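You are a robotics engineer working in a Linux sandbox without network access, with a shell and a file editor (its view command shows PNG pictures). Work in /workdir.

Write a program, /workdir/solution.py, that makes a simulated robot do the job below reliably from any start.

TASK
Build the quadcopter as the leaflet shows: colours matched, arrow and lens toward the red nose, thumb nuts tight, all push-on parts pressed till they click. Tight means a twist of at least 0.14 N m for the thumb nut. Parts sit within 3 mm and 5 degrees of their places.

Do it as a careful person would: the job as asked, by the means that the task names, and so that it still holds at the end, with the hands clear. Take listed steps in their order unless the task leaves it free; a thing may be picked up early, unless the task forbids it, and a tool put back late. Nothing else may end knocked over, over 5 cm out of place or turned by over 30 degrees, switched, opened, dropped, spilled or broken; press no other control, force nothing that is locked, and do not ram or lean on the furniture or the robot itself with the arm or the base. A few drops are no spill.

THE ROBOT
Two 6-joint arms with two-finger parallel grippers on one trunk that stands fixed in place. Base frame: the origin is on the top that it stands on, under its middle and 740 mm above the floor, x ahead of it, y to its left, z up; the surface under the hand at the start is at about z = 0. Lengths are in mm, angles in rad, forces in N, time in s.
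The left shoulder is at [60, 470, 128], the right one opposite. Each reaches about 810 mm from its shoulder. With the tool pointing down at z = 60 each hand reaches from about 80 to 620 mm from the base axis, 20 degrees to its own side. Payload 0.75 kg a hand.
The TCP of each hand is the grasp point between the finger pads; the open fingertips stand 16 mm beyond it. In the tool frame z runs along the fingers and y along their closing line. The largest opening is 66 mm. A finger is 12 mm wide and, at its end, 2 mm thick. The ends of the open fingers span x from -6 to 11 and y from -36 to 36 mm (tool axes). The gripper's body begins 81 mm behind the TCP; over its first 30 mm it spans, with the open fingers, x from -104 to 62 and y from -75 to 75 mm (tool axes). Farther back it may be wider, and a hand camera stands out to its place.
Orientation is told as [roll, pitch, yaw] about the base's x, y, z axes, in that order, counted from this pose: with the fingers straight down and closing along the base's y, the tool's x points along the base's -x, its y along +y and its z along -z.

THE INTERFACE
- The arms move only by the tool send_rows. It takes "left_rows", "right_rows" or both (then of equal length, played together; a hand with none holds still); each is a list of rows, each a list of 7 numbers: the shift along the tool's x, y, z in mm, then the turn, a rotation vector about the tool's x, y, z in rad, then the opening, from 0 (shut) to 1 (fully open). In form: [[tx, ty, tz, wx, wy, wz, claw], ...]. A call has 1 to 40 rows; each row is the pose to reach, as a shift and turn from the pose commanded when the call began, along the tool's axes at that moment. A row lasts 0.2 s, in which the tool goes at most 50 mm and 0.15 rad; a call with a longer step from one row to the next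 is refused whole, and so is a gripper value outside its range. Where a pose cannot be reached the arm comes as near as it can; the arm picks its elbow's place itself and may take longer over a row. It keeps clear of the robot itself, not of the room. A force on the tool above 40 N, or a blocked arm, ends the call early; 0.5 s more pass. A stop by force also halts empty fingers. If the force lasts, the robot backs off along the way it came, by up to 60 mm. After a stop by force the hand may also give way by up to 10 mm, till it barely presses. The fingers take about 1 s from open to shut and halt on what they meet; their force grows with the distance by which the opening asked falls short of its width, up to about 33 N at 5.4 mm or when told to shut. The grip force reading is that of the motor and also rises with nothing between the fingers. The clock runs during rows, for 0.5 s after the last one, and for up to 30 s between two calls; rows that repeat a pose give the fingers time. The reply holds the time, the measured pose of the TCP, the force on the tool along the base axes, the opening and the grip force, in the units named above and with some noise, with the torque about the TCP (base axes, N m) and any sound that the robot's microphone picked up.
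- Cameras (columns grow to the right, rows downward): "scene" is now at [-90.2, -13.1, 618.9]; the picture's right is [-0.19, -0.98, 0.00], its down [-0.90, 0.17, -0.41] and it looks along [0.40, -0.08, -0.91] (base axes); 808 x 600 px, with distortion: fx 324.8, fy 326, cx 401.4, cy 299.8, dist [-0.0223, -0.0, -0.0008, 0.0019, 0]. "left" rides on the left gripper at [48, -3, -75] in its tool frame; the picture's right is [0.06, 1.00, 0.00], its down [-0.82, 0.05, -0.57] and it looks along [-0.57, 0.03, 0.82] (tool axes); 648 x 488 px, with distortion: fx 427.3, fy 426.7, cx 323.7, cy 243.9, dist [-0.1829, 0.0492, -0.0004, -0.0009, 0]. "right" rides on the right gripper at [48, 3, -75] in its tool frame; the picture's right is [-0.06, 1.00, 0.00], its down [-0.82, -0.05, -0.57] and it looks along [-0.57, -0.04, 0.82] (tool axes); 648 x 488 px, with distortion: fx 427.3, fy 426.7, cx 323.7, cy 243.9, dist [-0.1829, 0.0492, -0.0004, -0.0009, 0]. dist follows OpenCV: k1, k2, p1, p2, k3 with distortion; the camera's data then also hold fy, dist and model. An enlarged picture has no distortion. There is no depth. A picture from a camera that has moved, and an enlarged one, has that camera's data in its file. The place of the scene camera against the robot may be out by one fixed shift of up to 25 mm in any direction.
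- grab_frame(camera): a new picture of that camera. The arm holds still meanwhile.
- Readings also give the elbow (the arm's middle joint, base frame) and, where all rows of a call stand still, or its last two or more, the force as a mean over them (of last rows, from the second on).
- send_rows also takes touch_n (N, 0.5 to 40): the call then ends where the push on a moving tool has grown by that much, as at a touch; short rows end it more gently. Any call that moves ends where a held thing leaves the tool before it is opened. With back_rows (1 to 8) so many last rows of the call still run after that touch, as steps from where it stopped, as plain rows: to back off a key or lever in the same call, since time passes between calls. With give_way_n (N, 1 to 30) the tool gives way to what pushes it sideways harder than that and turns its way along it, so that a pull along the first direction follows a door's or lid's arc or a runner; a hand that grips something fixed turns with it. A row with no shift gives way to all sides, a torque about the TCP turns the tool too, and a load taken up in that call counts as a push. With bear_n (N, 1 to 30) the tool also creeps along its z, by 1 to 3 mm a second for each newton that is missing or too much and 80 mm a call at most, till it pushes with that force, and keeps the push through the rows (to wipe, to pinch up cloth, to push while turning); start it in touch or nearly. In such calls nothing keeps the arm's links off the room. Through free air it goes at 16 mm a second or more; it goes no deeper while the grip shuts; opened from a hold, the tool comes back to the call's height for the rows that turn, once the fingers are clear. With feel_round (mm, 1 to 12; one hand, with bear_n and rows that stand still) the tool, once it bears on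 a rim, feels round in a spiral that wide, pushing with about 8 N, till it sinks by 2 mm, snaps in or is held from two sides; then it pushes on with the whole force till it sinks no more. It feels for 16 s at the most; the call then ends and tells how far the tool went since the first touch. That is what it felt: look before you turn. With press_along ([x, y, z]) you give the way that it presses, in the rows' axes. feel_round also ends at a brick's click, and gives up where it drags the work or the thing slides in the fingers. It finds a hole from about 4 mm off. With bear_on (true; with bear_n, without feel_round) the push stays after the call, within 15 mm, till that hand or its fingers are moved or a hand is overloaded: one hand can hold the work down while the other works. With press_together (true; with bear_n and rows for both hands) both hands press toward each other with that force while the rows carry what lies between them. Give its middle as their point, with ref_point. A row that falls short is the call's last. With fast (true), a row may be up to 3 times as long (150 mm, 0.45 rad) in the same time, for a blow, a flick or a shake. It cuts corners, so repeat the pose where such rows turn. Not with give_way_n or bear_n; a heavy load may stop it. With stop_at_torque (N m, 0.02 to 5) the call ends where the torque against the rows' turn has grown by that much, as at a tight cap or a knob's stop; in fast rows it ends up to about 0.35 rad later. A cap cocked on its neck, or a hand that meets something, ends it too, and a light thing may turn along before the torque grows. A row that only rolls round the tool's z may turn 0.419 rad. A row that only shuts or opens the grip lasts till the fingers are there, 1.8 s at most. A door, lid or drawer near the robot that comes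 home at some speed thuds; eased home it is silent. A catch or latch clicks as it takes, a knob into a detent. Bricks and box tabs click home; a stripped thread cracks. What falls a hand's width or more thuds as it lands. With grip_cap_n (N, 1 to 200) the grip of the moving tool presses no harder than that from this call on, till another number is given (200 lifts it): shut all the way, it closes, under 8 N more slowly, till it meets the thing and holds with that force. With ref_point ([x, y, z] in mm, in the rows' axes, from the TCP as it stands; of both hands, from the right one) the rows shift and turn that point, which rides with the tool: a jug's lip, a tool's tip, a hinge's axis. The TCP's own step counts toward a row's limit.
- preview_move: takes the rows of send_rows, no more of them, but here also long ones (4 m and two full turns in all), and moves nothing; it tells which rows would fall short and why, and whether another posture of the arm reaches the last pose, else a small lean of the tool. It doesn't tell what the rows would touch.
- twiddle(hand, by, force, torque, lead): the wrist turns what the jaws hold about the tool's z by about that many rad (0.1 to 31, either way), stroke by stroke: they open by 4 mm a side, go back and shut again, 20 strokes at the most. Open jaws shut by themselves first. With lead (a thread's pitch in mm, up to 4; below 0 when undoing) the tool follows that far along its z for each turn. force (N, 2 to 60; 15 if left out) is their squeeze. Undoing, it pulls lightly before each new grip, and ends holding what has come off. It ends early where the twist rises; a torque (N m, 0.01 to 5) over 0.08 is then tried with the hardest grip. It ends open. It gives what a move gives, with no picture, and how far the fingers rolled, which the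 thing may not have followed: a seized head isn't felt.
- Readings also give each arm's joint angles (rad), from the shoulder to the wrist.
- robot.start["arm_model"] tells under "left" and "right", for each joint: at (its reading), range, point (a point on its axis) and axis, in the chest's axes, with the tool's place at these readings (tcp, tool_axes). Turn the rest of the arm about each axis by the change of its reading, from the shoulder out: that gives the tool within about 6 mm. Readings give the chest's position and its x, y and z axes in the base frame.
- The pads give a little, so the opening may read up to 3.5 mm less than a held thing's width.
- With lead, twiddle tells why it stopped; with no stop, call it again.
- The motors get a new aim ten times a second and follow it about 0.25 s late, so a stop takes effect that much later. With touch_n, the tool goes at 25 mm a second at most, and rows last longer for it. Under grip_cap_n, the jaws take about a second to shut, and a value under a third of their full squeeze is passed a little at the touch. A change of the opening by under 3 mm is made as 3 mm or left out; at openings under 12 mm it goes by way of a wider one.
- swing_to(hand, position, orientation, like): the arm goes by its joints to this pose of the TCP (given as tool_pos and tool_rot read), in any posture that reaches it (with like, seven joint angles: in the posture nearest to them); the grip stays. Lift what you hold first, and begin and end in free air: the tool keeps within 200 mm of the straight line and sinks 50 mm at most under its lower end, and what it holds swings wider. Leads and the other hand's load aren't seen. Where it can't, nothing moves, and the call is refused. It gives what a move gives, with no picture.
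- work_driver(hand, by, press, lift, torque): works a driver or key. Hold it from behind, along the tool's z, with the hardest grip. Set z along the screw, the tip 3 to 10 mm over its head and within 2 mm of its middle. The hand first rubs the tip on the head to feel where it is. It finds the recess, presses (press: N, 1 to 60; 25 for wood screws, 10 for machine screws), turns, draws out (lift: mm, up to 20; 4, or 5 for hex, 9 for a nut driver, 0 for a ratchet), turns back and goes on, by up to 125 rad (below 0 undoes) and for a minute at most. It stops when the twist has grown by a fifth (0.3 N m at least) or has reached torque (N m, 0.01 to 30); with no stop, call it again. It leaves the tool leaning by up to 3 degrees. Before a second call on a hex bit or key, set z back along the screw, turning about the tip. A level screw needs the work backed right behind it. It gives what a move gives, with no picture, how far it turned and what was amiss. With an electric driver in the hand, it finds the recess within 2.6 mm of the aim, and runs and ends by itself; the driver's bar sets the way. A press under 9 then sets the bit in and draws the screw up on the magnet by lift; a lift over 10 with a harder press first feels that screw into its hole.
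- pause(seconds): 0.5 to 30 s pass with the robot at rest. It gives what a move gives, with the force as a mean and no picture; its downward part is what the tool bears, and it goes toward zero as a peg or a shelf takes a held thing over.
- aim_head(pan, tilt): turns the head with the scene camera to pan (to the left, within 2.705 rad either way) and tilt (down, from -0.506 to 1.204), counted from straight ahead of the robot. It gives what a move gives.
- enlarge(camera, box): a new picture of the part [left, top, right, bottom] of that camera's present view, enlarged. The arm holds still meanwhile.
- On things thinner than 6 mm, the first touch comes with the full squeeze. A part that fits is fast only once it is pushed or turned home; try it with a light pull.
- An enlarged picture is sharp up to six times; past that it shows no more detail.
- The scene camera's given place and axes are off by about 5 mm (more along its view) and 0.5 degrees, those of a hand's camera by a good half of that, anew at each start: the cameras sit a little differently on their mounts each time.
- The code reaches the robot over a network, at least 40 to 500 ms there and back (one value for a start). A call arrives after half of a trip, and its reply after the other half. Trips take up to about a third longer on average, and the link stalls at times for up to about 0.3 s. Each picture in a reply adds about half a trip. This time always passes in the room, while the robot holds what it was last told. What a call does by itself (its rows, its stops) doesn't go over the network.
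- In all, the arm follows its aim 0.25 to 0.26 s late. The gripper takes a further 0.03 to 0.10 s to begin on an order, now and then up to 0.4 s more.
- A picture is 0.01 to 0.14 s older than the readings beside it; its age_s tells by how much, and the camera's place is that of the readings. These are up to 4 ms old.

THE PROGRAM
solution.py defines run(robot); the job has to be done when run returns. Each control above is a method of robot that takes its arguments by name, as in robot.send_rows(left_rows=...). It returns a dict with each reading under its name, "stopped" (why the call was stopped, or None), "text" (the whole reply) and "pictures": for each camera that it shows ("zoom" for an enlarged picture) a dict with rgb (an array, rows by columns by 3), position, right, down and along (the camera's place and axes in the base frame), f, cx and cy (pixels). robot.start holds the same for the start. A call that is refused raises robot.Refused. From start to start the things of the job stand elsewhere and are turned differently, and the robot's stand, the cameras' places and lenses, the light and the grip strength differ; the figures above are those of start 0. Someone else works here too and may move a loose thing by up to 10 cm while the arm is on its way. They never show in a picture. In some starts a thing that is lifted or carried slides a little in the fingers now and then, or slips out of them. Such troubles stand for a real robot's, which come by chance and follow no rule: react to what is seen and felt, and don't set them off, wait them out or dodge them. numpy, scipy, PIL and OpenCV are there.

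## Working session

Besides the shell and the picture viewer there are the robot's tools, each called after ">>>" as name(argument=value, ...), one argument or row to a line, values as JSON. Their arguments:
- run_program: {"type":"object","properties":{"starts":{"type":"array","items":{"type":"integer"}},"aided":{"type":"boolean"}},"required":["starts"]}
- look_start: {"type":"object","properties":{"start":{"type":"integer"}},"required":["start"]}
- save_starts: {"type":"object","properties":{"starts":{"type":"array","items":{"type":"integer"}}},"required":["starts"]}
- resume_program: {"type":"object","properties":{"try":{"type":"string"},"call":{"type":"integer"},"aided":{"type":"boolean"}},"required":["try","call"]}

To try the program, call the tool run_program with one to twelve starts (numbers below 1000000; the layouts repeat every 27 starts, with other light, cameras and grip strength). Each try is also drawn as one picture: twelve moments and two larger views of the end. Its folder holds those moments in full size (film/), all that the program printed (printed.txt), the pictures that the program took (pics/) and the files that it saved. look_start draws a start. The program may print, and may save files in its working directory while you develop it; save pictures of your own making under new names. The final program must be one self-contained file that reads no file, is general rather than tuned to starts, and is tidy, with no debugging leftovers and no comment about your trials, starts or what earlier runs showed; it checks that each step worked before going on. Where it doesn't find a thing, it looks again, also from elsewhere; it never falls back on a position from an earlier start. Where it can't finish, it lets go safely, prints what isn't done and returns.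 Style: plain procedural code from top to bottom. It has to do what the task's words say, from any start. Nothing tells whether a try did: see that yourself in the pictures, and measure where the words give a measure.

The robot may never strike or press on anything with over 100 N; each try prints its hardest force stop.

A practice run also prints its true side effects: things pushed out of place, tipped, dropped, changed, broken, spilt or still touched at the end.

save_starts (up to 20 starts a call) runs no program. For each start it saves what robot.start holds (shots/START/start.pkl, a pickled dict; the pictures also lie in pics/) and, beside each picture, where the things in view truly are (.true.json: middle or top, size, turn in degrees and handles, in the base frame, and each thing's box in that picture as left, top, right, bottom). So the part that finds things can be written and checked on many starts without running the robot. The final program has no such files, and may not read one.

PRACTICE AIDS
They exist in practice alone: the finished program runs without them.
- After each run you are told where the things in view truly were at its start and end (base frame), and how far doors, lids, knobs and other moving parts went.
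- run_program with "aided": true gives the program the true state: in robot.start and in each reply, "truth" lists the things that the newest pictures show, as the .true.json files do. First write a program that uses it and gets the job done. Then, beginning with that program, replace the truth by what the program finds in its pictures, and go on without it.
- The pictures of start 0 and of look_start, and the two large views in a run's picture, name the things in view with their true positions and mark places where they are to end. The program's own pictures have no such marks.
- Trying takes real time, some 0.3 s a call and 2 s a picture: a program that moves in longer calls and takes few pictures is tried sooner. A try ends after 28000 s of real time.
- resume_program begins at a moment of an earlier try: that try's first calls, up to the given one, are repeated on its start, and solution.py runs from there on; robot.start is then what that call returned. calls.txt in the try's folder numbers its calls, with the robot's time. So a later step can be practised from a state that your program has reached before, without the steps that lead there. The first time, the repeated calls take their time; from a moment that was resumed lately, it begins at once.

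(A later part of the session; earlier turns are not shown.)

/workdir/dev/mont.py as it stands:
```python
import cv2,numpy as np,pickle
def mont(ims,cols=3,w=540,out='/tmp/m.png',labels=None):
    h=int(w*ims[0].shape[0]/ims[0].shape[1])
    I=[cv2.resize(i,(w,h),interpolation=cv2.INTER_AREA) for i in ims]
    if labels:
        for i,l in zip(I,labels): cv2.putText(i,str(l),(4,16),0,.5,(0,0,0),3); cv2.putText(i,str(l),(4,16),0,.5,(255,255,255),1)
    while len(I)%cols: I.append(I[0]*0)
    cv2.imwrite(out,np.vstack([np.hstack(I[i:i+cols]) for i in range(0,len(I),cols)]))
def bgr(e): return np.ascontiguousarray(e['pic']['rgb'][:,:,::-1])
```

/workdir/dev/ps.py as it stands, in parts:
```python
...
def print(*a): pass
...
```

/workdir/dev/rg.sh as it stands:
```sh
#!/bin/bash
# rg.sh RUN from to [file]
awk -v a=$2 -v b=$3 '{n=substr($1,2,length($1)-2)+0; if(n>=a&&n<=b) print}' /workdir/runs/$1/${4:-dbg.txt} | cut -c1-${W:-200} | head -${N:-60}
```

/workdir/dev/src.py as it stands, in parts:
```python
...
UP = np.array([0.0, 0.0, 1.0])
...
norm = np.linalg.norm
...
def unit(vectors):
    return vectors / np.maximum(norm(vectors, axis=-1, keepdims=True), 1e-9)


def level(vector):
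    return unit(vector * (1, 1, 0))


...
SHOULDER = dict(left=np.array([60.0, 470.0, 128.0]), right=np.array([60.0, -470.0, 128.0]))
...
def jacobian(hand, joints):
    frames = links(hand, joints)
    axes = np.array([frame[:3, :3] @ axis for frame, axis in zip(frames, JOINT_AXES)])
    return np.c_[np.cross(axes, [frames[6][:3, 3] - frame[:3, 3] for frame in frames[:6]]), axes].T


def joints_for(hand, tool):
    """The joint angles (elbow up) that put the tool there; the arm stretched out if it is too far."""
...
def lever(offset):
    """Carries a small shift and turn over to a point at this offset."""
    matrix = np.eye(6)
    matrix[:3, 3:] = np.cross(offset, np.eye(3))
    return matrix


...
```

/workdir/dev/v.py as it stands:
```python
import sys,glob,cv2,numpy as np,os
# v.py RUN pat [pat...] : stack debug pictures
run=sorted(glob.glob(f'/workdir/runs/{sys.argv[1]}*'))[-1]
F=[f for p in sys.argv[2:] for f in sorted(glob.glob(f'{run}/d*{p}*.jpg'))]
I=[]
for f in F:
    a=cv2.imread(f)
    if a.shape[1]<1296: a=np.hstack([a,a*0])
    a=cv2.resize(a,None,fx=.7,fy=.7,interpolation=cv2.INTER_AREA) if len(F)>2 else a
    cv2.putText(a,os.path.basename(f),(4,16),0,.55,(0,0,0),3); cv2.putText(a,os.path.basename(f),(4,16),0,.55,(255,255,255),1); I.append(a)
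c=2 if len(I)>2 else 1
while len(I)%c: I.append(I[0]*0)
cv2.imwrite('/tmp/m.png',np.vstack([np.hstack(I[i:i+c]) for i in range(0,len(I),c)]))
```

>>> run_program(
  starts=[73,74,75,76,77,78,79,80,81,82,83,84],
)

```text
start 73: the program ran to its end; ended at 2117 s after 1582 calls; force stops 0; side effects: none; picture: runs/054_start73/film.png
truly, at the start (base frame, mm): drone body middle [371.0, 103.0, 15.0], turned -163.0 degrees; motor arm middle [96.0, 129.0, 19.0], turned 110.0 degrees; motor arm middle [217.0, 307.0, 19.0], turned 92.0 degrees; motor arm middle [217.0, 110.0, 19.0], turned 107.0 degrees; motor arm middle [304.0, 357.0, 19.0], turned 118.0 degrees; top deck middle [55.0, 279.0, 7.0], turned -4.0 degrees; flight controller middle [252.0, 19.0, 7.0], turned 166.0 degrees; canopy middle [279.0, -180.0, 12.0], turned 37.0 degrees; battery pack middle [268.0, -351.0, 13.0], turned -50.0 degrees; drone camera middle [150.0, 10.0, 11.0], turned -72.0 degrees; antenna middle [334.0, 251.0, 8.0], turned -154.0 degrees; propeller middle [411.0, -64.0, 9.0], turned -154.0 degrees; propeller middle [426.0, -387.0, 9.0], turned -175.0 degrees; propeller middle [27.0, -230.0, 9.0], turned 77.0 degrees; propeller middle [447.0, -306.0, 9.0], turned -147.0 degrees; thumb nut middle [92.0, -84.0, 7.0], turned 65.0 degrees
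truly, at the end (base frame, mm): drone body middle [252.0, -11.0, 15.0], turned 81.0 degrees; motor arm middle [189.0, 57.0, 22.0], turned 126.0 degrees; motor arm middle [169.0, -54.0, 22.0], turned -147.0 degrees; motor arm middle [283.0, -74.0, 22.0], turned -55.0 degrees; motor arm middle [301.0, 38.0, 22.0], turned 34.0 degrees; top deck middle [218.0, -5.0, 24.0], turned 81.0 degrees; canopy middle [236.0, -8.0, 33.0], turned -9.0 degrees; battery pack middle [186.0, 0.0, 34.0], turned -99.0 degrees; drone camera middle [285.0, -16.0, 32.0], turned 82.0 degrees; antenna middle [152.0, 6.0, 44.0], turned 170.0 degrees; propeller middle [172.0, 81.0, 45.0], turned -84.0 degrees; propeller middle [145.0, -70.0, 45.0], turned 34.0 degrees; propeller middle [299.0, -98.0, 45.0], turned -55.0 degrees; propeller middle [325.0, 55.0, 45.0], turned -176.0 degrees; thumb nut middle [264.0, -47.0, 27.0], turned 10.0 degrees; thumb nut middle [207.0, 31.0, 27.0], turned 69.0 degrees
arm: the nut is not where it was
The quadcopter is built.

start 74: the program ran to its end; ended at 2096 s after 1490 calls; force stops 0; side effects: none; picture: runs/054_start74/film.png
truly, at the start (base frame, mm): drone body middle [323.0, 6.0, 15.0], turned -158.0 degrees; motor arm middle [144.0, 153.0, 19.0], turned 68.0 degrees; motor arm middle [180.0, 291.0, 19.0], turned 108.0 degrees; motor arm middle [420.0, 169.0, 19.0], turned 55.0 degrees; motor arm middle [294.0, 279.0, 19.0], turned 74.0 degrees; top deck middle [478.0, 384.0, 7.0], turned 151.0 degrees; flight controller middle [328.0, -163.0, 7.0], turned 161.0 degrees; canopy middle [198.0, -127.0, 12.0], turned -172.0 degrees; battery pack middle [439.0, -23.0, 13.0], turned 26.0 degrees; drone camera middle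 [224.0, -376.0, 11.0], turned -102.0 degrees; antenna middle [235.0, 162.0, 8.0], turned 108.0 degrees; propeller middle [101.0, -231.0, 9.0], turned -15.0 degrees; propeller middle [382.0, -367.0, 9.0], turned 23.0 degrees; propeller middle [422.0, -206.0, 9.0], turned 65.0 degrees; propeller middle [580.0, -387.0, 9.0], turned -62.0 degrees; thumb nut middle [329.0, 191.0, 7.0], turned 81.0 degrees
truly, at the end (base frame, mm): drone body middle [236.0, -12.0, 15.0], turned 102.0 degrees; motor arm middle [287.0, -60.0, 22.0], turned -33.0 degrees; motor arm middle [175.0, -83.0, 22.0], turned -125.0 degrees; motor arm middle [151.0, 26.0, 22.0], turned 149.0 degrees; motor arm middle [262.0, 52.0, 22.0], turned 57.0 degrees; top deck middle [202.0, -20.0, 24.0], turned 102.0 degrees; canopy middle [219.0, -16.0, 33.0], turned -168.0 degrees; battery pack middle [170.0, -27.0, 34.0], turned -77.0 degrees; drone camera middle [268.0, -6.0, 32.0], turned 101.0 degrees; antenna middle [136.0, -34.0, 44.0], turned -140.0 degrees; propeller middle [312.0, -76.0, 45.0], turned -154.0 degrees; propeller middle [278.0, 76.0, 45.0], turned 88.0 degrees; propeller middle [126.0, 41.0, 45.0], turned -31.0 degrees; propeller middle [158.0, -107.0, 45.0], turned 115.0 degrees; thumb nut middle [245.0, 24.0, 27.0], turned 106.0 degrees; thumb nut middle [193.0, -57.0, 27.0], turned 63.0 degrees
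battery: the battery is not where it was
The quadcopter is built.

start 75: the program ran to its end; ended at 2074 s after 1449 calls; force stops 0; side effects: none; picture: runs/054_start75/film.png
truly, at the start (base frame, mm): drone body middle [231.0, 57.0, 15.0], turned -65.0 degrees; motor arm middle [75.0, 118.0, 19.0], turned 127.0 degrees; motor arm middle [170.0, 308.0, 19.0], turned 105.0 degrees; motor arm middle [336.0, 226.0, 19.0], turned 92.0 degrees; motor arm middle [302.0, 370.0, 19.0], turned 108.0 degrees; top deck middle [450.0, 440.0, 7.0], turned 44.0 degrees; flight controller middle [237.0, -144.0, 7.0], turned -104.0 degrees; canopy middle [53.0, -271.0, 12.0], turned -38.0 degrees; drone camera middle [271.0, -227.0, 11.0], turned 156.0 degrees; propeller middle [535.0, -323.0, 9.0], turned 104.0 degrees; propeller middle [375.0, -48.0, 9.0], turned 47.0 degrees; propeller middle [367.0, 81.0, 9.0], turned 130.0 degrees; propeller middle [435.0, -459.0, 9.0], turned 64.0 degrees; thumb nut middle [301.0, -311.0, 7.0], turned -3.0 degrees; thumb nut middle [340.0, -260.0, 7.0], turned -66.0 degrees; thumb nut middle [276.0, -81.0, 7.0], turned 92.0 degrees
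truly, at the end (base frame, mm): drone body middle [219.0, -58.0, 15.0], turned -13.0 degrees; motor arm middle [155.0, -85.0, 22.0], turned -147.0 degrees; motor arm middle [181.0, 28.0, 22.0], turned 120.0 degrees; motor arm middle [290.0, 2.0, 22.0], turned 35.0 degrees; motor arm middle [267.0, -109.0, 22.0], turned -55.0 degrees; top deck middle [227.0, -24.0, 24.0], turned -13.0 degrees; canopy middle [223.0, -41.0, 33.0], turned -13.0 degrees; battery pack middle [235.0, 7.0, 34.0], turned -13.0 degrees; drone camera middle [212.0, -91.0, 32.0], turned -13.0 degrees; antenna middle [242.0, 41.0, 44.0], turned 81.0 degrees; propeller middle [131.0, -100.0, 45.0], turned -147.0 degrees; propeller middle [167.0, 53.0, 45.0], turned -60.0 degrees; propeller middle [314.0, 19.0, 45.0], turned -85.0 degrees; propeller middle [284.0, -133.0, 45.0], turned 124.0 degrees; thumb nut middle [264.0, -16.0, 27.0], turned 173.0 degrees; thumb nut middle [183.0, -67.0, 27.0], turned -173.0 degrees
propeller: the drone is not where it was
The quadcopter is built.

start 76: the program ran to its end; ended at 2397 s after 1408 calls; force stops 0; side effects: none; picture: runs/054_start76/film.png
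truly, at the start (base frame, mm): drone body middle [247.0, 50.0, 15.0], turned -6.0 degrees; motor arm middle [139.0, 191.0, 19.0], turned 121.0 degrees; motor arm middle [183.0, 336.0, 19.0], turned 110.0 degrees; motor arm middle [276.0, 208.0, 19.0], turned 77.0 degrees; motor arm middle [312.0, 338.0, 19.0], turned 118.0 degrees; top deck middle [537.0, 310.0, 7.0], turned -17.0 degrees; flight controller middle [418.0, -415.0, 7.0], turned -26.0 degrees; canopy middle [173.0, -105.0, 12.0], turned -149.0 degrees; battery pack middle [194.0, -385.0, 13.0], turned -158.0 degrees; drone camera middle [410.0, -278.0, 11.0], turned -143.0 degrees; antenna middle [343.0, 16.0, 8.0], turned 60.0 degrees; propeller middle [520.0, -480.0, 9.0], turned -148.0 degrees; propeller middle [385.0, -35.0, 9.0], turned 176.0 degrees; propeller middle [383.0, -217.0, 9.0], turned -14.0 degrees; propeller middle [506.0, -323.0, 9.0], turned -52.0 degrees; thumb nut middle [142.0, 34.0, 7.0], turned -57.0 degrees
truly, at the end (base frame, mm): drone body middle [218.0, -40.0, 15.0], turned 5.0 degrees; motor arm middle [165.0, -85.0, 22.0], turned -130.0 degrees; motor arm middle [156.0, 29.0, 22.0], turned 138.0 degrees; motor arm middle [268.0, 38.0, 22.0], turned 51.0 degrees; motor arm middle [278.0, -75.0, 22.0], turned -39.0 degrees; top deck middle [215.0, -6.0, 24.0], turned 5.0 degrees; canopy middle [217.0, -23.0, 33.0], turned 95.0 degrees; battery pack middle [213.0, 27.0, 34.0], turned 5.0 degrees; drone camera middle [221.0, -73.0, 32.0], turned 5.0 degrees; antenna middle [210.0, 62.0, 44.0], turned 111.0 degrees; propeller middle [146.0, -107.0, 45.0], turned -160.0 degrees; propeller middle [301.0, -93.0, 45.0], turned 140.0 degrees; propeller middle [286.0,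 61.0, 45.0], turned 21.0 degrees; propeller middle [135.0, 49.0, 45.0], turned -42.0 degrees; thumb nut middle [253.0, -54.0, 27.0], turned -138.0 degrees; thumb nut middle [180.0, 8.0, 27.0], turned -40.0 degrees
canopy: the canopy does not sit right
The quadcopter is built.

start 77: the program ran to its end; ended at 1866 s after 1313 calls; force stops 0; side effects: none; picture: runs/054_start77/film.png
truly, at the start (base frame, mm): drone body middle [333.0, -66.0, 15.0], turned 2.0 degrees; motor arm middle [220.0, 169.0, 19.0], turned 56.0 degrees; motor arm middle [255.0, 317.0, 19.0], turned 88.0 degrees; motor arm middle [426.0, 169.0, 19.0], turned 79.0 degrees; motor arm middle [352.0, 211.0, 19.0], turned 73.0 degrees; top deck middle [458.0, 25.0, 7.0], turned 0.0 degrees; flight controller middle [225.0, 26.0, 7.0], turned -111.0 degrees; canopy middle [427.0, -111.0, 12.0], turned 28.0 degrees; battery pack middle [271.0, -341.0, 13.0], turned 143.0 degrees; drone camera middle [531.0, -275.0, 11.0], turned -84.0 degrees; antenna middle [308.0, 74.0, 8.0], turned 109.0 degrees; propeller middle [142.0, -208.0, 9.0], turned -81.0 degrees; propeller middle [441.0, -291.0, 9.0], turned 84.0 degrees; propeller middle [361.0, -236.0, 9.0], turned 31.0 degrees; propeller middle [497.0, -413.0, 9.0], turned 67.0 degrees; thumb nut middle [275.0, -417.0, 7.0], turned -35.0 degrees
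truly, at the end (base frame, mm): drone body middle [203.0, -45.0, 15.0], turned 0.0 degrees; motor arm middle [259.0, 31.0, 22.0], turned 47.0 degrees; motor arm middle [146.0, 29.0, 22.0], turned 134.0 degrees; motor arm middle [146.0, -86.0, 22.0], turned -135.0 degrees; motor arm middle [261.0, -83.0, 22.0], turned -42.0 degrees; top deck middle [203.0, -10.0, 24.0], turned 0.0 degrees; canopy middle [203.0, -28.0, 33.0], turned -180.0 degrees; battery pack middle [203.0, 22.0, 34.0], turned -180.0 degrees; drone camera middle [204.0, -78.0, 32.0], turned 1.0 degrees; antenna middle [203.0, 57.0, 44.0], turned 89.0 degrees; propeller middle [125.0, -106.0, 45.0], turned 45.0 degrees; propeller middle [282.0, -103.0, 45.0], turned -42.0 degrees; propeller middle [279.0, 52.0, 47.0], turned 77.0 degrees; thumb nut middle [169.0, -62.0, 27.0], turned 157.0 degrees; thumb nut middle [236.0, 6.0, 27.0], turned -131.0 degrees; thumb nut middle [237.0, -62.0, 27.0], turned 166.0 degrees
The quadcopter is built.

start 78: the program ran to its end; ended at 1953 s after 1329 calls; force stops 0; side effects: none; picture: runs/054_start78/film.png
truly, at the start (base frame, mm): drone body middle [267.0, 87.0, 15.0], turned 66.0 degrees; motor arm middle [290.0, 304.0, 19.0], turned 110.0 degrees; top deck middle [406.0, 298.0, 7.0], turned -13.0 degrees; canopy middle [56.0, -295.0, 12.0], turned 52.0 degrees; battery pack middle [410.0, 127.0, 13.0], turned 87.0 degrees; drone camera middle [483.0, -283.0, 11.0], turned -166.0 degrees; antenna middle [304.0, 207.0, 8.0], turned -174.0 degrees; propeller middle [298.0, -160.0, 9.0], turned -127.0 degrees; propeller middle [386.0, -290.0, 9.0], turned -78.0 degrees; propeller middle [401.0, -31.0, 9.0], turned 173.0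 degrees; thumb nut middle [419.0, -166.0, 7.0], turned 92.0 degrees; quadcopter leaflet middle [594.0, 80.0, 133.0], turned -90.0 degrees
truly, at the end (base frame, mm): drone body middle [218.0, 28.0, 15.0], turned 178.0 degrees; motor arm middle [160.0, -45.0, 22.0], turned -135.0 degrees; motor arm middle [272.0, -49.0, 22.0], turned -48.0 degrees; motor arm middle [276.0, 67.0, 22.0], turned 44.0 degrees; motor arm middle [161.0, 69.0, 22.0], turned 135.0 degrees; top deck middle [216.0, -7.0, 24.0], turned 179.0 degrees; canopy middle [217.0, 11.0, 33.0], turned 179.0 degrees; battery pack middle [216.0, -39.0, 34.0], turned -1.0 degrees; drone camera middle [218.0, 61.0, 32.0], turned 179.0 degrees; antenna middle [215.0, -74.0, 44.0], turned 117.0 degrees; propeller middle [139.0, -65.0, 45.0], turned 45.0 degrees; propeller middle [291.0, -70.0, 45.0], turned 42.0 degrees; propeller middle [297.0, 87.0, 45.0], turned 43.0 degrees; propeller middle [140.0, 89.0, 45.0], turned -44.0 degrees; thumb nut middle [184.0, 46.0, 27.0], turned -119.0 degrees; thumb nut middle [252.0, 44.0, 27.0], turned 84.0 degrees
The quadcopter is built.

start 79: the program ran to its end; ended at 2430 s after 1596 calls; force stops 0; side effects: none; picture: runs/054_start79/film.png
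truly, at the start (base frame, mm): drone body middle [233.0, 41.0, 15.0], turned 125.0 degrees; motor arm middle [253.0, 200.0, 19.0], turned 122.0 degrees; motor arm middle [236.0, 382.0, 19.0], turned 111.0 degrees; motor arm middle [369.0, 254.0, 19.0], turned 89.0 degrees; motor arm middle [380.0, 405.0, 19.0], turned 96.0 degrees; top deck middle [473.0, 276.0, 7.0], turned 6.0 degrees; flight controller middle [437.0, 16.0, 7.0], turned 171.0 degrees; canopy middle [614.0, -301.0, 12.0], turned -8.0 degrees; battery pack middle [56.0, -206.0, 13.0], turned -143.0 degrees; drone camera middle [271.0, -127.0, 11.0], turned -142.0 degrees; antenna middle [491.0, 97.0, 8.0], turned -50.0 degrees; propeller middle [367.0, -3.0, 9.0], turned -102.0 degrees; propeller middle [396.0, -289.0, 9.0], turned 88.0 degrees; propeller middle [370.0, -397.0, 9.0], turned -5.0 degrees; propeller middle [490.0, -439.0, 9.0], turned 113.0 degrees; thumb nut middle [360.0, 144.0, 7.0], turned 78.0 degrees
truly, at the end (base frame, mm): drone body middle [237.0, 4.0, 15.0], turned 103.0 degrees; motor arm middle [289.0, -44.0, 22.0], turned -34.0 degrees; motor arm middle [176.0, -67.0, 22.0], turned -125.0 degrees; motor arm middle [152.0, 44.0, 22.0], turned 146.0 degrees; motor arm middle [264.0, 68.0, 22.0], turned 56.0 degrees; top deck middle [203.0, -3.0, 24.0], turned 103.0 degrees; canopy middle [220.0, 1.0, 33.0], turned 12.0 degrees; battery pack middle [171.0, -10.0, 34.0], turned 103.0 degrees; drone camera middle [269.0, 12.0, 32.0], turned 103.0 degrees; antenna middle [137.0, -18.0, 44.0], turned -157.0 degrees; propeller middle [128.0, 60.0, 45.0], turned -155.0 degrees; propeller middle [280.0, 91.0, 45.0], turned 55.0 degrees; propeller middle [313.0, -60.0,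 45.0], turned -34.0 degrees; propeller middle [160.0, -91.0, 45.0], turned -4.0 degrees; thumb nut middle [245.0, 41.0, 27.0], turned 117.0 degrees; thumb nut middle [179.0, 26.0, 27.0], turned -108.0 degrees
arm: the drone is not where it was
arm: the purple arm slipped out of the fingers
nut: the nut is not where it was
The quadcopter is built.

start 80: the program ran to its end; ended at 1963 s after 1399 calls; force stops 0; side effects: none; picture: runs/054_start80/film.png
truly, at the start (base frame, mm): drone body middle [287.0, 91.0, 15.0], turned 113.0 degrees; motor arm middle [155.0, 215.0, 19.0], turned 65.0 degrees; motor arm middle [246.0, 401.0, 19.0], turned 98.0 degrees; motor arm middle [327.0, 268.0, 19.0], turned 78.0 degrees; motor arm middle [400.0, 297.0, 19.0], turned 89.0 degrees; top deck middle [518.0, 430.0, 7.0], turned -144.0 degrees; flight controller middle [370.0, -108.0, 7.0], turned -120.0 degrees; canopy middle [433.0, -129.0, 12.0], turned -162.0 degrees; battery pack middle [124.0, -217.0, 13.0], turned 170.0 degrees; drone camera middle [276.0, -225.0, 11.0], turned -64.0 degrees; antenna middle [421.0, 180.0, 8.0], turned -149.0 degrees; propeller middle [236.0, -138.0, 9.0], turned 54.0 degrees; propeller middle [439.0, -333.0, 9.0], turned 87.0 degrees; propeller middle [471.0, 30.0, 9.0], turned 174.0 degrees; propeller middle [189.0, -396.0, 9.0], turned 82.0 degrees; thumb nut middle [307.0, -437.0, 7.0], turned 149.0 degrees
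truly, at the end (base frame, mm): drone body middle [218.0, 7.0, 15.0], turned -171.0 degrees; motor arm middle [270.0, 55.0, 22.0], turned 52.0 degrees; motor arm middle [285.0, -58.0, 22.0], turned -38.0 degrees; motor arm middle [171.0, -73.0, 22.0], turned -129.0 degrees; motor arm middle [155.0, 40.0, 22.0], turned 141.0 degrees; top deck middle [222.0, -27.0, 24.0], turned -171.0 degrees; canopy middle [220.0, -10.0, 33.0], turned -82.0 degrees; battery pack middle [227.0, -60.0, 34.0], turned -171.0 degrees; drone camera middle [212.0, 40.0, 32.0], turned -171.0 degrees; antenna middle [232.0, -94.0, 44.0], turned -49.0 degrees; propeller middle [153.0, -96.0, 45.0], turned -69.0 degrees; propeller middle [133.0, 58.0, 45.0], turned -38.0 degrees; propeller middle [288.0, 78.0, 45.0], turned -10.0 degrees; propeller middle [308.0, -75.0, 45.0], turned -6.0 degrees; thumb nut middle [181.0, 19.0, 27.0], turned 4.0 degrees; thumb nut middle [192.0, -48.0, 27.0], turned 144.0 degrees
arm: the orange arm does not sit right
controller: the controller is not where it was
The quadcopter is built.

start 81: the program ran to its end; ended at 1897 s after 1403 calls; force stops 0; side effects: none; picture: runs/054_start81/film.png
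truly, at the start (base frame, mm): drone body middle [252.0, -108.0, 15.0], turned -107.0 degrees; motor arm middle [169.0, 251.0, 19.0], turned 90.0 degrees; motor arm middle [221.0, 121.0, 19.0], turned 78.0 degrees; motor arm middle [259.0, 291.0, 19.0], turned 104.0 degrees; top deck middle [370.0, 213.0, 7.0], turned -177.0 degrees; flight controller middle [220.0, -245.0, 7.0], turned -118.0 degrees; canopy middle [383.0, -108.0, 12.0], turned -154.0 degrees; battery pack middle [219.0, -314.0, 13.0], turned -58.0 degrees; propeller middle [274.0, -598.0, 9.0], turned 107.0 degrees; propeller middle [237.0, -451.0, 9.0], turned 145.0 degrees; propeller middle [331.0, -520.0, 9.0], turned -78.0 degrees; propeller middle [383.0, -410.0, 9.0], turned -158.0 degrees; thumb nut middle [315.0, -226.0, 7.0], turned 107.0 degrees; thumb nut middle [272.0, -263.0, 7.0], turned 161.0 degrees; quadcopter leaflet middle [551.0, -71.0, 133.0], turned -91.0 degrees
truly, at the end (base frame, mm): drone body middle [209.0, 2.0, 15.0], turned 178.0 degrees; motor arm middle [268.0, 41.0, 22.0], turned 44.0 degrees; motor arm middle [262.0, -75.0, 22.0], turned -49.0 degrees; motor arm middle [149.0, -69.0, 22.0], turned -138.0 degrees; motor arm middle [154.0, 46.0, 22.0], turned 130.0 degrees; top deck middle [208.0, -33.0, 24.0], turned 177.0 degrees; flight controller middle [209.0, -15.0, 28.0], turned 177.0 degrees; canopy middle [209.0, -15.0, 33.0], turned 177.0 degrees; battery pack middle [206.0, -65.0, 34.0], turned -3.0 degrees; drone camera middle [211.0, 35.0, 32.0], turned 178.0 degrees; propeller middle [289.0, 61.0, 45.0], turned -136.0 degrees; propeller middle [281.0, -96.0, 45.0], turned 11.0 degrees; thumb nut middle [241.0, -50.0, 27.0], turned 92.0 degrees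; thumb nut middle [173.0, -48.0, 27.0], turned 117.0 degrees; thumb nut middle [244.0, 18.0, 27.0], turned -106.0 degrees; thumb nut middle [176.0, 20.0, 27.0], turned 14.0 degrees
The quadcopter is built.

start 82: the program ran to its end; ended at 2266 s after 1533 calls; force stops 0; side effects: none; picture: runs/054_start82/film.png
truly, at the start (base frame, mm): drone body middle [352.0, -26.0, 15.0], turned -50.0 degrees; motor arm middle [79.0, 130.0, 19.0], turned 115.0 degrees; motor arm middle [104.0, 274.0, 19.0], turned 86.0 degrees; motor arm middle [234.0, 259.0, 19.0], turned 62.0 degrees; motor arm middle [345.0, 328.0, 19.0], turned 56.0 degrees; top deck middle [284.0, 494.0, 7.0], turned -38.0 degrees; flight controller middle [196.0, -76.0, 7.0], turned -46.0 degrees; canopy middle [305.0, 102.0, 12.0], turned 135.0 degrees; battery pack middle [220.0, -264.0, 13.0], turned -51.0 degrees; drone camera middle [220.0, -188.0, 11.0], turned -21.0 degrees; antenna middle [304.0, 178.0, 8.0], turned -121.0 degrees; propeller middle [360.0, -151.0, 9.0], turned 156.0 degrees; propeller middle [383.0, -439.0, 9.0], turned 142.0 degrees; propeller middle [498.0, -220.0, 9.0], turned -175.0 degrees; propeller middle [494.0, -328.0, 9.0], turned -160.0 degrees; thumb nut middle [77.0, -48.0, 7.0], turned 154.0 degrees
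truly, at the end (base frame, mm): drone body middle [232.0, 10.0, 15.0], turned 98.0 degrees; motor arm middle [281.0, -41.0, 22.0], turned -37.0 degrees; motor arm middle [166.0, -56.0, 22.0], turned -128.0 degrees; motor arm middle [151.0, 57.0, 22.0], turned 141.0 degrees; motor arm middle [264.0, 73.0, 22.0], turned 54.0 degrees; top deck middle [198.0, 5.0, 24.0], turned 98.0 degrees; canopy middle [216.0, 7.0, 33.0], turned 99.0 degrees; battery pack middle [166.0, 0.0, 34.0], turned -82.0 degrees; drone camera middle [266.0, 15.0, 32.0], turned 97.0 degrees; antenna middle [132.0, -5.0, 44.0], turned -171.0 degrees; propeller middle [129.0, 75.0, 45.0], turned -68.0 degrees; propeller middle [148.0, -79.0, 45.0], turned -8.0 degrees; propeller middle [304.0, -58.0, 45.0], turned 142.0 degrees; propeller middle [281.0, 96.0, 45.0], turned -97.0 degrees; thumb nut middle [254.0, -21.0, 27.0], turned 93.0 degrees; thumb nut middle [244.0, 46.0, 27.0], turned 105.0 degrees
The quadcopter is built.

start 83: the program ran to its end; ended at 2037 s after 1534 calls; force stops 0; side effects: none; picture: runs/054_start83/film.png
truly, at the start (base frame, mm): drone body middle [241.0, 65.0, 15.0], turned 85.0 degrees; motor arm middle [187.0, 228.0, 19.0], turned 56.0 degrees; motor arm middle [260.0, 350.0, 19.0], turned 94.0 degrees; motor arm middle [386.0, 152.0, 19.0], turned 118.0 degrees; motor arm middle [373.0, 395.0, 19.0], turned 106.0 degrees; top deck middle [526.0, 269.0, 7.0], turned -78.0 degrees; flight controller middle [440.0, -226.0, 7.0], turned 171.0 degrees; canopy middle [495.0, -159.0, 12.0], turned 60.0 degrees; battery pack middle [282.0, -355.0, 13.0], turned 117.0 degrees; drone camera middle [217.0, -310.0, 11.0], turned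 -178.0 degrees; antenna middle [276.0, 226.0, 8.0], turned 139.0 degrees; propeller middle [417.0, -98.0, 9.0], turned -102.0 degrees; propeller middle [484.0, -390.0, 9.0], turned 3.0 degrees; propeller middle [471.0, 7.0, 9.0], turned 140.0 degrees; propeller middle [300.0, -161.0, 9.0], turned -70.0 degrees; thumb nut middle [320.0, -36.0, 7.0], turned 15.0 degrees
truly, at the end (base frame, mm): drone body middle [240.0, 0.0, 15.0], turned 115.0 degrees; motor arm middle [300.0, -36.0, 22.0], turned -21.0 degrees; motor arm middle [195.0, -82.0, 22.0], turned -112.0 degrees; motor arm middle [149.0, 22.0, 22.0], turned 158.0 degrees; motor arm middle [253.0, 68.0, 22.0], turned 68.0 degrees; top deck middle [208.0, -14.0, 24.0], turned 115.0 degrees; canopy middle [224.0, -7.0, 33.0], turned 115.0 degrees; battery pack middle [178.0, -27.0, 34.0], turned 115.0 degrees; drone camera middle [270.0, 14.0, 32.0], turned 115.0 degrees; antenna middle [146.0, -42.0, 44.0], turned -157.0 degrees; propeller middle [122.0, 33.0, 45.0], turned -20.0 degrees; propeller middle [184.0, -109.0, 45.0], turned -52.0 degrees; propeller middle [327.0, -46.0, 45.0], turned 129.0 degrees; propeller middle [264.0, 95.0, 45.0], turned 68.0 degrees; thumb nut middle [241.0, 38.0, 27.0], turned 68.0 degrees; thumb nut middle [179.0, 10.0, 27.0], turned 72.0 degrees
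nut: the nut is not where it was
The quadcopter is built.

start 84: the program ran to its end; ended at 2426 s after 1450 calls; force stops 0; side effects: none; picture: runs/054_start84/film.png
truly, at the start (base frame, mm): drone body middle [225.0, 38.0, 15.0], turned 42.0 degrees; motor arm middle [202.0, 180.0, 19.0], turned 113.0 degrees; motor arm middle [229.0, 308.0, 19.0], turned 89.0 degrees; motor arm middle [290.0, 207.0, 19.0], turned 72.0 degrees; motor arm middle [324.0, 371.0, 19.0], turned 93.0 degrees; top deck middle [438.0, 190.0, 7.0], turned -147.0 degrees; flight controller middle [489.0, -46.0, 7.0], turned 134.0 degrees; canopy middle [352.0, -90.0, 12.0], turned -158.0 degrees; battery pack middle [398.0, -353.0, 13.0], turned 134.0 degrees; drone camera middle [103.0, -320.0, 11.0], turned 43.0 degrees; propeller middle [393.0, -264.0, 9.0], turned 124.0 degrees; propeller middle [270.0, -360.0, 9.0], turned -36.0 degrees; propeller middle [398.0, -468.0, 9.0], turned -75.0 degrees; propeller middle [171.0, -149.0, 9.0], turned -36.0 degrees; thumb nut middle [284.0, -133.0, 7.0], turned 174.0 degrees; thumb nut middle [341.0, 28.0, 7.0], turned -51.0 degrees
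truly, at the end (base frame, mm): drone body middle [199.0, 46.0, 15.0], turned -169.0 degrees; motor arm middle [160.0, -39.0, 22.0], turned -121.0 degrees; motor arm middle [270.0, -15.0, 22.0], turned -33.0 degrees; motor arm middle [246.0, 98.0, 22.0], turned 59.0 degrees; motor arm middle [135.0, 72.0, 22.0], turned 149.0 degrees; top deck middle [206.0, 11.0, 24.0], turned -168.0 degrees; canopy middle [203.0, 28.0, 33.0], turned -78.0 degrees; battery pack middle [213.0, -21.0, 34.0], turned 12.0 degrees; drone camera middle [193.0, 78.0, 32.0], turned -168.0 degrees; antenna middle [220.0, -55.0, 44.0], turned -47.0 degrees; propeller middle [261.0, 123.0, 45.0], turned -90.0 degrees; propeller middle [294.0, -31.0, 45.0], turned 147.0 degrees; propeller middle [145.0, -63.0, 45.0], turned 149.0 degrees; propeller middle [110.0, 87.0, 45.0], turned 149.0 degrees; thumb nut middle [176.0, -11.0, 27.0], turned 130.0 degrees; thumb nut middle [229.0, 69.0, 27.0], turned 6.0 degrees
The quadcopter is built.
```

```bash
cd /workdir/dev; grep -n -E "fetch .*propeller" ../runs/054_start77/dbg.txt | cut -c1-120; grep -E "CHECK .*propeller|ATTEMPT .*propeller|pressed|heard" ../runs/054_start77/dbg.txt | tail -32 | cut -c1-140 | sed 's/  */ /g'; grep -h SETBACK ../runs/054*/dbg.txt -H | cut -c9-100
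```

```text
587:[1127] ===== fetch purple propeller 0 0.7 right lean 0.0 [ 440.19 -290.67    8.86]
619:[1173] ===== fetch orange propeller 1 2.9 right lean 20.05 [ 359.38 -235.3     8.82]
656:[1221] ===== fetch purple propeller 2 4.0 right lean 9.74 [ 496.59 -412.57    8.9 ]
687:[1264] ===== fetch orange propeller 3 0.7 right lean 0.0 [ 140.59 -208.07    8.9 ]
[1074] pressed 17 -1.07 [1.5, 5.3, 17.8]
[1120] pressed 9 -0.17 [1.7, -3.3, 14.3]
[1121] send_rows TEXT None ['heard: snap']
[1121] pressed 13 -0.97 [0.6, -3.8, 19.3]
[1164] ATTEMPT purple propeller (0, 0) height 1.32
[1165] pressed 9 -0.07 [-0.7, -0.8, 14.1]
[1166] pressed 13 -0.25 [0.5, 0.9, 18.7]
[1167] send_rows TEXT None ['heard: snap']
[1167] pressed 17 -1.2 [3.4, 4.7, 23.1]
[1173] CHECK purple propeller True q 0.71 off seat [-0.31 -0.45 1.4 -1.04 -0.44 0.09]
[1209] ATTEMPT orange propeller (0, 0) height 1.17
[1210] pressed 9 0.01 [5.5, 11.3, 14.6]
[1211] pressed 13 -0.19 [1.8, 7.4, 15.0]
[1212] pressed 17 -0.41 [4.8, 10.3, 20.1]
[1213] pressed 20 -1.83 [3.4, 6.6, 21.9]
[1214] pressed 23 -3.67 [6.1, 12.3, 23.4]
[1215] send_rows TEXT None ['heard: snap']
[1215] pressed 26 -4.48 [5.0, 10.4, 28.1]
[1216] send_rows TEXT None ['heard: pop']
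[1221] CHECK orange propeller True q 0.65 off seat [ 0.24 -0.26 1.61 -0.79 0.15 -0.16]
[1255] ATTEMPT purple propeller (0, 0) height 0.98
[1256] pressed 9 -0.13 [1.3, 9.0, 17.3]
[1257] pressed 13 -0.14 [0.0, 6.6, 20.7]
[1258] send_rows TEXT None ['heard: snap']
[1258] pressed 17 -1.61 [1.6, 11.0, 25.5]
[1264] CHECK purple propeller True q 0.71 off seat [-0.21 -0.19 -0.07 -2.11 1.01 0.04]
[1302] ATTEMPT orange propeller (0, 0) height 1.25
[1303] pressed 9 -0.07 [0.9, 3.7, 15.9]
[1304] pressed 13 -0.13 [1.0, 3.1, 21.0]
[1305] send_rows TEXT None ['heard: snap']
[1305] pressed 17 -1.06 [2.5, 6.4, 22.7]
[1311] CHECK orange propeller True q 0.69 off seat [-0.2 0.51 1.61 1.27 -0.32 -0.19]
054_start73/dbg.txt:[68] SETBACK arm 0 the nut is not where it was
054_start74/dbg.txt:[1101] SETBACK battery None the battery is not where it was
054_start75/dbg.txt:[1336] SETBACK propeller 2 the drone is not where it was
054_start76/dbg.txt:[1011] SETBACK canopy None the canopy does not sit right
054_start79/dbg.txt:[161] SETBACK arm 1 the drone is not where it was
054_start79/dbg.txt:[247] SETBACK arm 2 the purple arm slipped out of the fingers
054_start79/dbg.txt:[965] SETBACK nut 3 the nut is not where it was
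054_start80/dbg.txt:[307] SETBACK arm 3 the orange arm does not sit right
054_start80/dbg.txt:[943] SETBACK controller None the controller is not where it was
054_start83/dbg.txt:[731] SETBACK nut 2 the nut is not where it was
```

```bash
cd /workdir/dev; cat ../runs/0[3-5]*/dbg.txt | grep -o "heard: [^']*" | sort | uniq -c; grep -H -B3 "pop" ../runs/0[3-5]*/dbg.txt | cut -c9-130 | sed 's/  */ /g' | head -40; ./rg.sh 054_start77 1208 1220 moves.txt | cut -c1-160 | sed 's/  */ /g'
```

```text
      1 heard: pop
    483 heard: snap
      1 heard: thud
      1 heard: thud, thud
054_start77/dbg.txt-[1214] pressed 23 -3.67 [6.1, 12.3, 23.4]
054_start77/dbg.txt-[1215] send_rows TEXT None ['heard: snap']
054_start77/dbg.txt-[1215] pressed 26 -4.48 [5.0, 10.4, 28.1]
054_start77/dbg.txt:[1216] send_rows TEXT None ['heard: pop']
[1208] step_to lower r tip [281.03 65.63 42.8 ] dq [ 1. -3. -6. -2. 2. 3.] F [2.0, 4.4, 7.9] T [-0.31, 0.14, 0.01] open 13.7
[1209] press lower r tip [280.97 65.55 42.8 ] dq [ 0. -10. -3. -0. -10. 4.] F [2.1, 3.0, 7.1] T [0.34, 0.07, -0.02] open 13.7
[1210] press push_home r tip [280.71 64.74 42.81] dq [ -1. -21. -12. 4. -16. -2.] F [5.5, 11.3, 14.6] T [-0.06, 0.24, -0.03] open 13.7
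[1211] press push_home r tip [280.21 63.28 42.61] dq [ -1. -30. -19. 5. -21. -2.] F [1.8, 7.4, 15.0] T [0.38, -0.18, -0.05] open 13.7
[1212] press push_home r tip [279.95 62.09 42.39] dq [ 0. -37. -27. 4. -29. -1.] F [4.8, 10.3, 20.1] T [0.45, 0.1, -0.14] open 13.7
[1213] press push_home r tip [279. 58.3 40.97] dq [ -2. -44. -29. 8. -25. -6.] F [3.4, 6.6, 21.9] T [0.45, -0.01, -0.09] open 13.7
[1214] press push_home r tip [278.28 54.47 39.13] dq [ -1. -49. -34. 6. -29. -4.] F [6.1, 12.3, 23.4] T [0.46, 0.08, -0.14] open 13.7
[1215] press push_home r tip [277.01 51.05 38.32] dq [ -0. -56. -41. 8. -29. 8.] F [5.0, 10.4, 28.1] T [0.41, 0.12, -0.2] open 13.7
[1216] press push_home r tip [276.57 50.42 39.32] dq [ 0. -15. -5. 2. 0. 2.] F [0.0, 0.2, -0.6] T [0.0, -0.07, -0.01] open 13.7
[1217] set_jaws let_go r tip [276.48 50.56 39.43] dq [-0. -1. 2. 2. -2. -1.] F [0.7, 1.7, 0.3] T [-0.21, 0.02, 0.0] open 21.8
[1218] sink let_go r tip [273.96 43.13 63.17] dq [ 2. -1. 1. -0. -1. -0.] F [6.2, 13.8, -2.2] T [0.23, -0.11, -0.05] open 21.8
[1219] follow move_to r tip [272.31 36.43 82.28] dq [ 2. -2. 3. 2. 1. -4.] F [5.3, 14.5, -1.3] T [0.21, -0.07, -0.02] open 21.8
```

```bash
cd /workdir/dev; cat > t54.py <<'E'
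import re,glob,numpy as np
rows=[]
for d in sorted(glob.glob('/workdir/runs/049*')+glob.glob('/workdir/runs/05[24]*')):
    fetch=[(int(m[1]),m[2],m[3],float(m[4])) for m in re.finditer(r'\[(\d+)\] ===== fetch (.*?) (?:None|\d) [\d.]+ (\w+) lean ([\d.]+)',open(d+'/dbg.txt').read())]
    L=[(int(m[1]),m[2],np.array(m[3].split(),float),np.array(m[4].split(),float)) for m in re.finditer(r'\[(\d+)\] \w+ (\w+) \w tip \[(.*?)\] dq \[(.*?)\]',open(d+'/moves.txt').read())]
    k=0
    while k<len(L):
        if L[k][1]=='push_home':
            j=k
            while L[j+1][1]=='push_home': j+=1
            f=[x for x in fetch if x[0]<L[k][0]][-1]
            if j-k>1: rows.append((d[-11:],L[k][0],f[1].split()[-1],f[3],j-k,np.linalg.norm((L[j-1][2]-L[k-1][2])[:2]),(L[j-1][2]-L[k-1][2])[2],(L[j][2]-L[j-1][2])[2],L[j-1][3]))
            k=j
        k+=1
for lean in (0,9.74,20.05):
    r=[x for x in rows if abs(x[3]-lean)<1]; dr=np.array([x[5] for x in r])
    print(lean,len(r),'drift pct',np.percentile(dr,[50,75,90,100]).round(1),'steps',np.bincount([x[4] for x in r]),'rise on release',np.percentile([x[7] for x in r],[0,50,90,100]).round(1))
for x in sorted(rows,key=lambda x:-x[5])[:14]: print(*[np.round(v,1) if not isinstance(v,str) else v for v in x])
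E
python t54.py
```

```text
0 148 drift pct [0.5 0.8 1.  1.9] steps [ 0  0 66 50 22  9  1] rise on release [-0.8  0.1  0.3  0.9]
9.74 81 drift pct [1.  1.7 2.6 4.6] steps [ 0  0 36 24 15  3  3] rise on release [-0.2  0.2  0.3  1.2]
20.05 35 drift pct [ 6.3  9.1 11.  15. ] steps [ 0  0  4 11 15  3  2] rise on release [-0.2  0.3  0.8  1.6]
054_start77 1210 propeller 20.0 6 15.0 -4.5 1.0 [ -0. -56. -41.   8. -29.   8.]
054_start81 1391 propeller 20.0 5 14.8 -3.9 0.4 [ -6. -49. -36.  -8. -12.  -2.]
054_start83 1377 propeller 20.0 6 12.3 -4.6 -0.0 [ -0. -58. -37.   0. -27.   0.]
049_start40 1345 propeller 20.0 4 11.2 -2.7 0.1 [ 10. -41. -30.  20. -17.   1.]
054_start79 1445 propeller 20.0 4 10.6 -3.9 0.3 [ -8. -44. -33.  -2. -17.  -5.]
052_start63 1406 propeller 20.0 4 10.0 -2.9 0.5 [ -5. -46. -32. -20. -23.   2.]
054_start82 1374 propeller 20.0 5 10.0 -3.9 -0.1 [  0. -53. -29.  11. -29.   8.]
049_start52 1564 propeller 20.0 4 9.9 -4.8 0.4 [ -4. -45. -28. -10. -21.   4.]
052_start71 1436 propeller 20.0 5 9.1 -4.2 -0.2 [ -4. -48. -34.  -1. -28. -14.]
049_start27 1422 propeller 20.0 4 9.1 -4.0 0.0 [ -7. -46. -26. -14. -34.  -7.]
049_start45 1399 propeller 20.0 4 8.8 -1.9 0.5 [  9. -46. -33.  10. -25.   7.]
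054_start83 1524 propeller 20.0 4 8.1 -2.2 -0.2 [  8. -44. -31.   2. -26.   5.]
054_start74 1344 propeller 20.0 4 7.5 -4.3 0.1 [  4. -48. -19.  13. -35.   3.]
049_start34 1354 propeller 20.0 3 6.6 -1.7 0.0 [ -8. -40. -24. -14. -20.  -8.]
```

```bash
cd /workdir/dev; cat > t55.py <<'E'
exec(open('/workdir/dev/off.py').read())
import re
rows=[]
for d in sorted(glob.glob('/workdir/runs/049*')+glob.glob('/workdir/runs/05[24]*')):
    L=[(int(m[1]),m[2],np.array(m[4].split(),float),np.array(m[5].split(),float),m[3],np.array(eval(m[6]))) for m in re.finditer(r'\[(\d+)\] \w+ (\w+) (\w) tip \[(.*?)\] dq \[(.*?)\] F (\[.*?\])',open(d+'/moves.txt').read())]
    k=0
    while k<len(L):
        if L[k][1]=='push_home':
            j=k
            while L[j+1][1]=='push_home': j+=1
            if j-k>1 and L[j+1][1]=='let_go' and L[j+2][1]=='let_go':
                hand='left' if L[k][4]=='l' else 'right'
                z=unit(L[j+1][2]-L[j+2][2]); x=unit(np.cross((0,1,0),z)); T=np.eye(4); T[:3,:3]=np.c_[x,np.cross(z,x),z]; T[:3,3]=L[j-1][2]-16*z
                q=joints_for(hand,T); J=(lever(16*z)@jacobian(hand,q))[:3]/1000
                er=level(T[:3,3]-SHOULDER[hand]); et=np.cross(UP,er)
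                rows.append(dict(J=J,dq=L[j-1][3]/1000,drift=L[j-1][2]-L[k-1][2],z=z,er=er,et=et,n=j-k,F=L[j-1][5],q=q))
            k=j
        k+=1
lean=np.array([np.degrees(np.arcsin(r['z']@r['er'])) for r in rows]); side=np.array([np.degrees(np.arcsin(r['z']@r['et'])) for r in rows])
dr=np.array([r['drift']@r['er'] for r in rows]); dt=np.array([r['drift']@r['et'] for r in rows]); dq=np.array([r['dq'] for r in rows])*1000
for a in range(-25,25,5):
    m=(lean>=a)&(lean<a+5)
    if m.any(): print('radial lean',a,m.sum(),'drift',dr[m].mean().round(1),dr[m].std().round(1),'dq',dq[m].mean(0).round(0))
for a in range(-25,25,5):
    m=(side>=a)&(side<a+5)
    if m.any(): print('side lean',a,m.sum(),'drift',dt[m].mean().round(1),dt[m].std().round(1),'dq',dq[m].mean(0).round(0))
from scipy.optimize import least_squares
def res(p):
    K=np.r_[p[0],265,p[1],p[2],p[3]]; out=[]
    for r in rows:
        A=-r['J'].T[:5]/K[:,None]; y=r['dq'][:5]; W=1/np.array([2,6,6,3,3.5])*1000
        F=np.linalg.lstsq(A*W[:,None],y*W,rcond=None)[0]; r['Fe']=-F; out.append((A@F-y)*W)
    return np.concatenate(out)
s=least_squares(res,[43,227,10.4,37],loss='soft_l1'); print(s.x,np.std(s.fun),np.std(res([43,227,10.4,37]))); res(s.x)
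for a in range(-25,25,5):
    m=np.flatnonzero((lean>=a)&(lean<a+5))
    if len(m): print(a,np.mean([[rows[i]['Fe']@rows[i]['er'],rows[i]['Fe'][2],rows[i]['F']@rows[i]['er'],rows[i]['F'][2]] for i in m],0))
E
python t55.py
```

```text
radial lean -20 1 drift 0.2 0.0 dq [-16. -20. -16. -26.  19.   4.]
radial lean -15 1 drift -0.2 0.0 dq [-18. -22. -13. -23.  15.  -1.]
radial lean -10 7 drift -0.2 0.2 dq [  1. -25. -13.  -3.   5.  -1.]
radial lean -5 20 drift -0.3 0.4 dq [  4. -27. -18.   8.  -0.   1.]
radial lean 0 133 drift -0.6 0.5 dq [  1. -28. -18.   1.  -4.   0.]
radial lean 5 43 drift -0.9 0.8 dq [  3. -29. -18.   3.  -7.   1.]
radial lean 10 31 drift -2.2 2.6 dq [  3. -34. -21.   4. -14.   0.]
radial lean 15 15 drift -6.9 3.6 dq [  1. -43. -30.   2. -22.   1.]
radial lean 20 10 drift -7.3 2.3 dq [  1. -45. -25.   3. -27.   2.]
side lean -20 1 drift 0.3 0.0 dq [-16. -24. -18. -37.   2.  -3.]
side lean -10 17 drift 0.4 0.6 dq [ -8. -29. -19. -16.  -7.  -4.]
side lean -5 98 drift 0.0 0.4 dq [ -0. -30. -19.  -0.  -6.  -0.]
side lean 0 126 drift -0.1 0.7 dq [  2. -30. -20.   4.  -7.   1.]
side lean 5 17 drift -0.6 0.8 dq [  9. -31. -19.  15. -10.   4.]
side lean 10 4 drift -0.9 0.6 dq [ 17. -32. -24.  24. -10.   6.]
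[221.51 234.57  68.68  21.2 ] 0.5972984883857495 1.252668518337393
-20 [ 1.84 11.6  -3.43 21.9 ]
-15 [ 1.02 11.59 -4.13 20.1 ]
-10 [ 1.17 12.96  0.56 21.64]
-5 [ 0.77 15.07  2.42 20.89]
0 [-0.25 15.76  4.53 21.1 ]
5 [-1.08 15.54  5.76 20.93]
10 [-1.92 16.77  6.83 19.47]
15 [-3.84 21.16 10.83 23.28]
20 [-5.37 20.92 11.52 22.64]
```

```bash
cd /workdir/dev; for p in "054_start77 1196 1221" "054_start81 1385 1403" "054_start83 1372 1390" "054_start82 1370 1386"; do ./rg.sh $p | grep -E "observe body|match body|CHECK |grip|pressed" | cut -c1-120 | sed 's/  */ /g'; echo; done; python v.py 054_start77 $(ls ../runs/054_start77/d1[12]*_{seat,check}.jpg | sed 's/.*\/d//; s/_.*//' | sort | awk '$1>1190 && $1<1225' | tail -2)
```

```text
[1210] pressed 9 0.01 [5.5, 11.3, 14.6]
[1211] pressed 13 -0.19 [1.8, 7.4, 15.0]
[1212] pressed 17 -0.41 [4.8, 10.3, 20.1]
[1213] pressed 20 -1.83 [3.4, 6.6, 21.9]
[1214] pressed 23 -3.67 [6.1, 12.3, 23.4]
[1215] pressed 26 -4.48 [5.0, 10.4, 28.1]
[1221] observe body 0.59 [-6.56 -8.96 -0.5 0.01 -0.63 -2.38]
[1221] match body [(0.08, -89)]
[1221] observe body 0.59 [ 0.25 0.13 -0.58 0.2 -0.52 -0.04]
[1221] CHECK orange propeller True q 0.65 off seat [ 0.24 -0.26 1.61 -0.79 0.15 -0.16]

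[1391] pressed 9 -0.14 [0.5, -0.5, 12.0]
[1392] pressed 13 -0.48 [1.2, 0.0, 15.8]
[1393] pressed 17 -0.62 [-0.4, -3.2, 19.3]
[1394] pressed 20 -1.84 [0.7, -0.8, 20.7]
[1395] pressed 23 -3.94 [1.0, 0.0, 23.0]
[1401] observe body 0.55 [-8.87 -9.07 0.41 0.36 -0.17 -2.23]
[1401] match body [(0.1, 87)]
[1401] observe body 0.55 [-0.03 0.2 0.42 0.37 0.09 0.01]
[1401] CHECK orange propeller True q 0.64 off seat [ 0.11 0.28 0.64 -0.05 -2.01 -0.56]

[1377] pressed 9 -0.12 [0.7, 3.0, 10.3]
[1378] pressed 13 -0.23 [5.1, 13.2, 16.0]
[1379] pressed 17 -0.56 [2.0, 5.7, 18.3]
[1380] pressed 20 -1.2 [6.1, 18.0, 24.8]
[1381] pressed 23 -2.58 [2.0, 4.4, 22.6]
[1382] pressed 26 -4.64 [4.1, 10.0, 26.8]
[1388] observe body 0.64 [-4.58 -9.78 -1.17 0.57 -0.05 -0.79]
[1388] CHECK purple propeller True q 0.45 off seat [-0.62 -2.44 -4.12 0.48 1.34 0.24]

[1374] pressed 9 0.26 [6.2, 15.3, 14.9]
[1375] pressed 13 0.1 [6.9, 16.8, 17.1]
[1376] pressed 17 -0.1 [7.1, 18.5, 21.5]
[1377] pressed 20 -1.29 [4.2, 12.8, 21.1]
[1378] pressed 23 -3.92 [2.8, 7.7, 24.3]
[1384] observe body 0.69 [-6.85 -6.64 -1.92 0.94 -0.56 -2.69]
[1384] CHECK purple propeller True q 0.49 off seat [-1.48 -2.44 -4.02 1.42 -1.16 -1.47]
```

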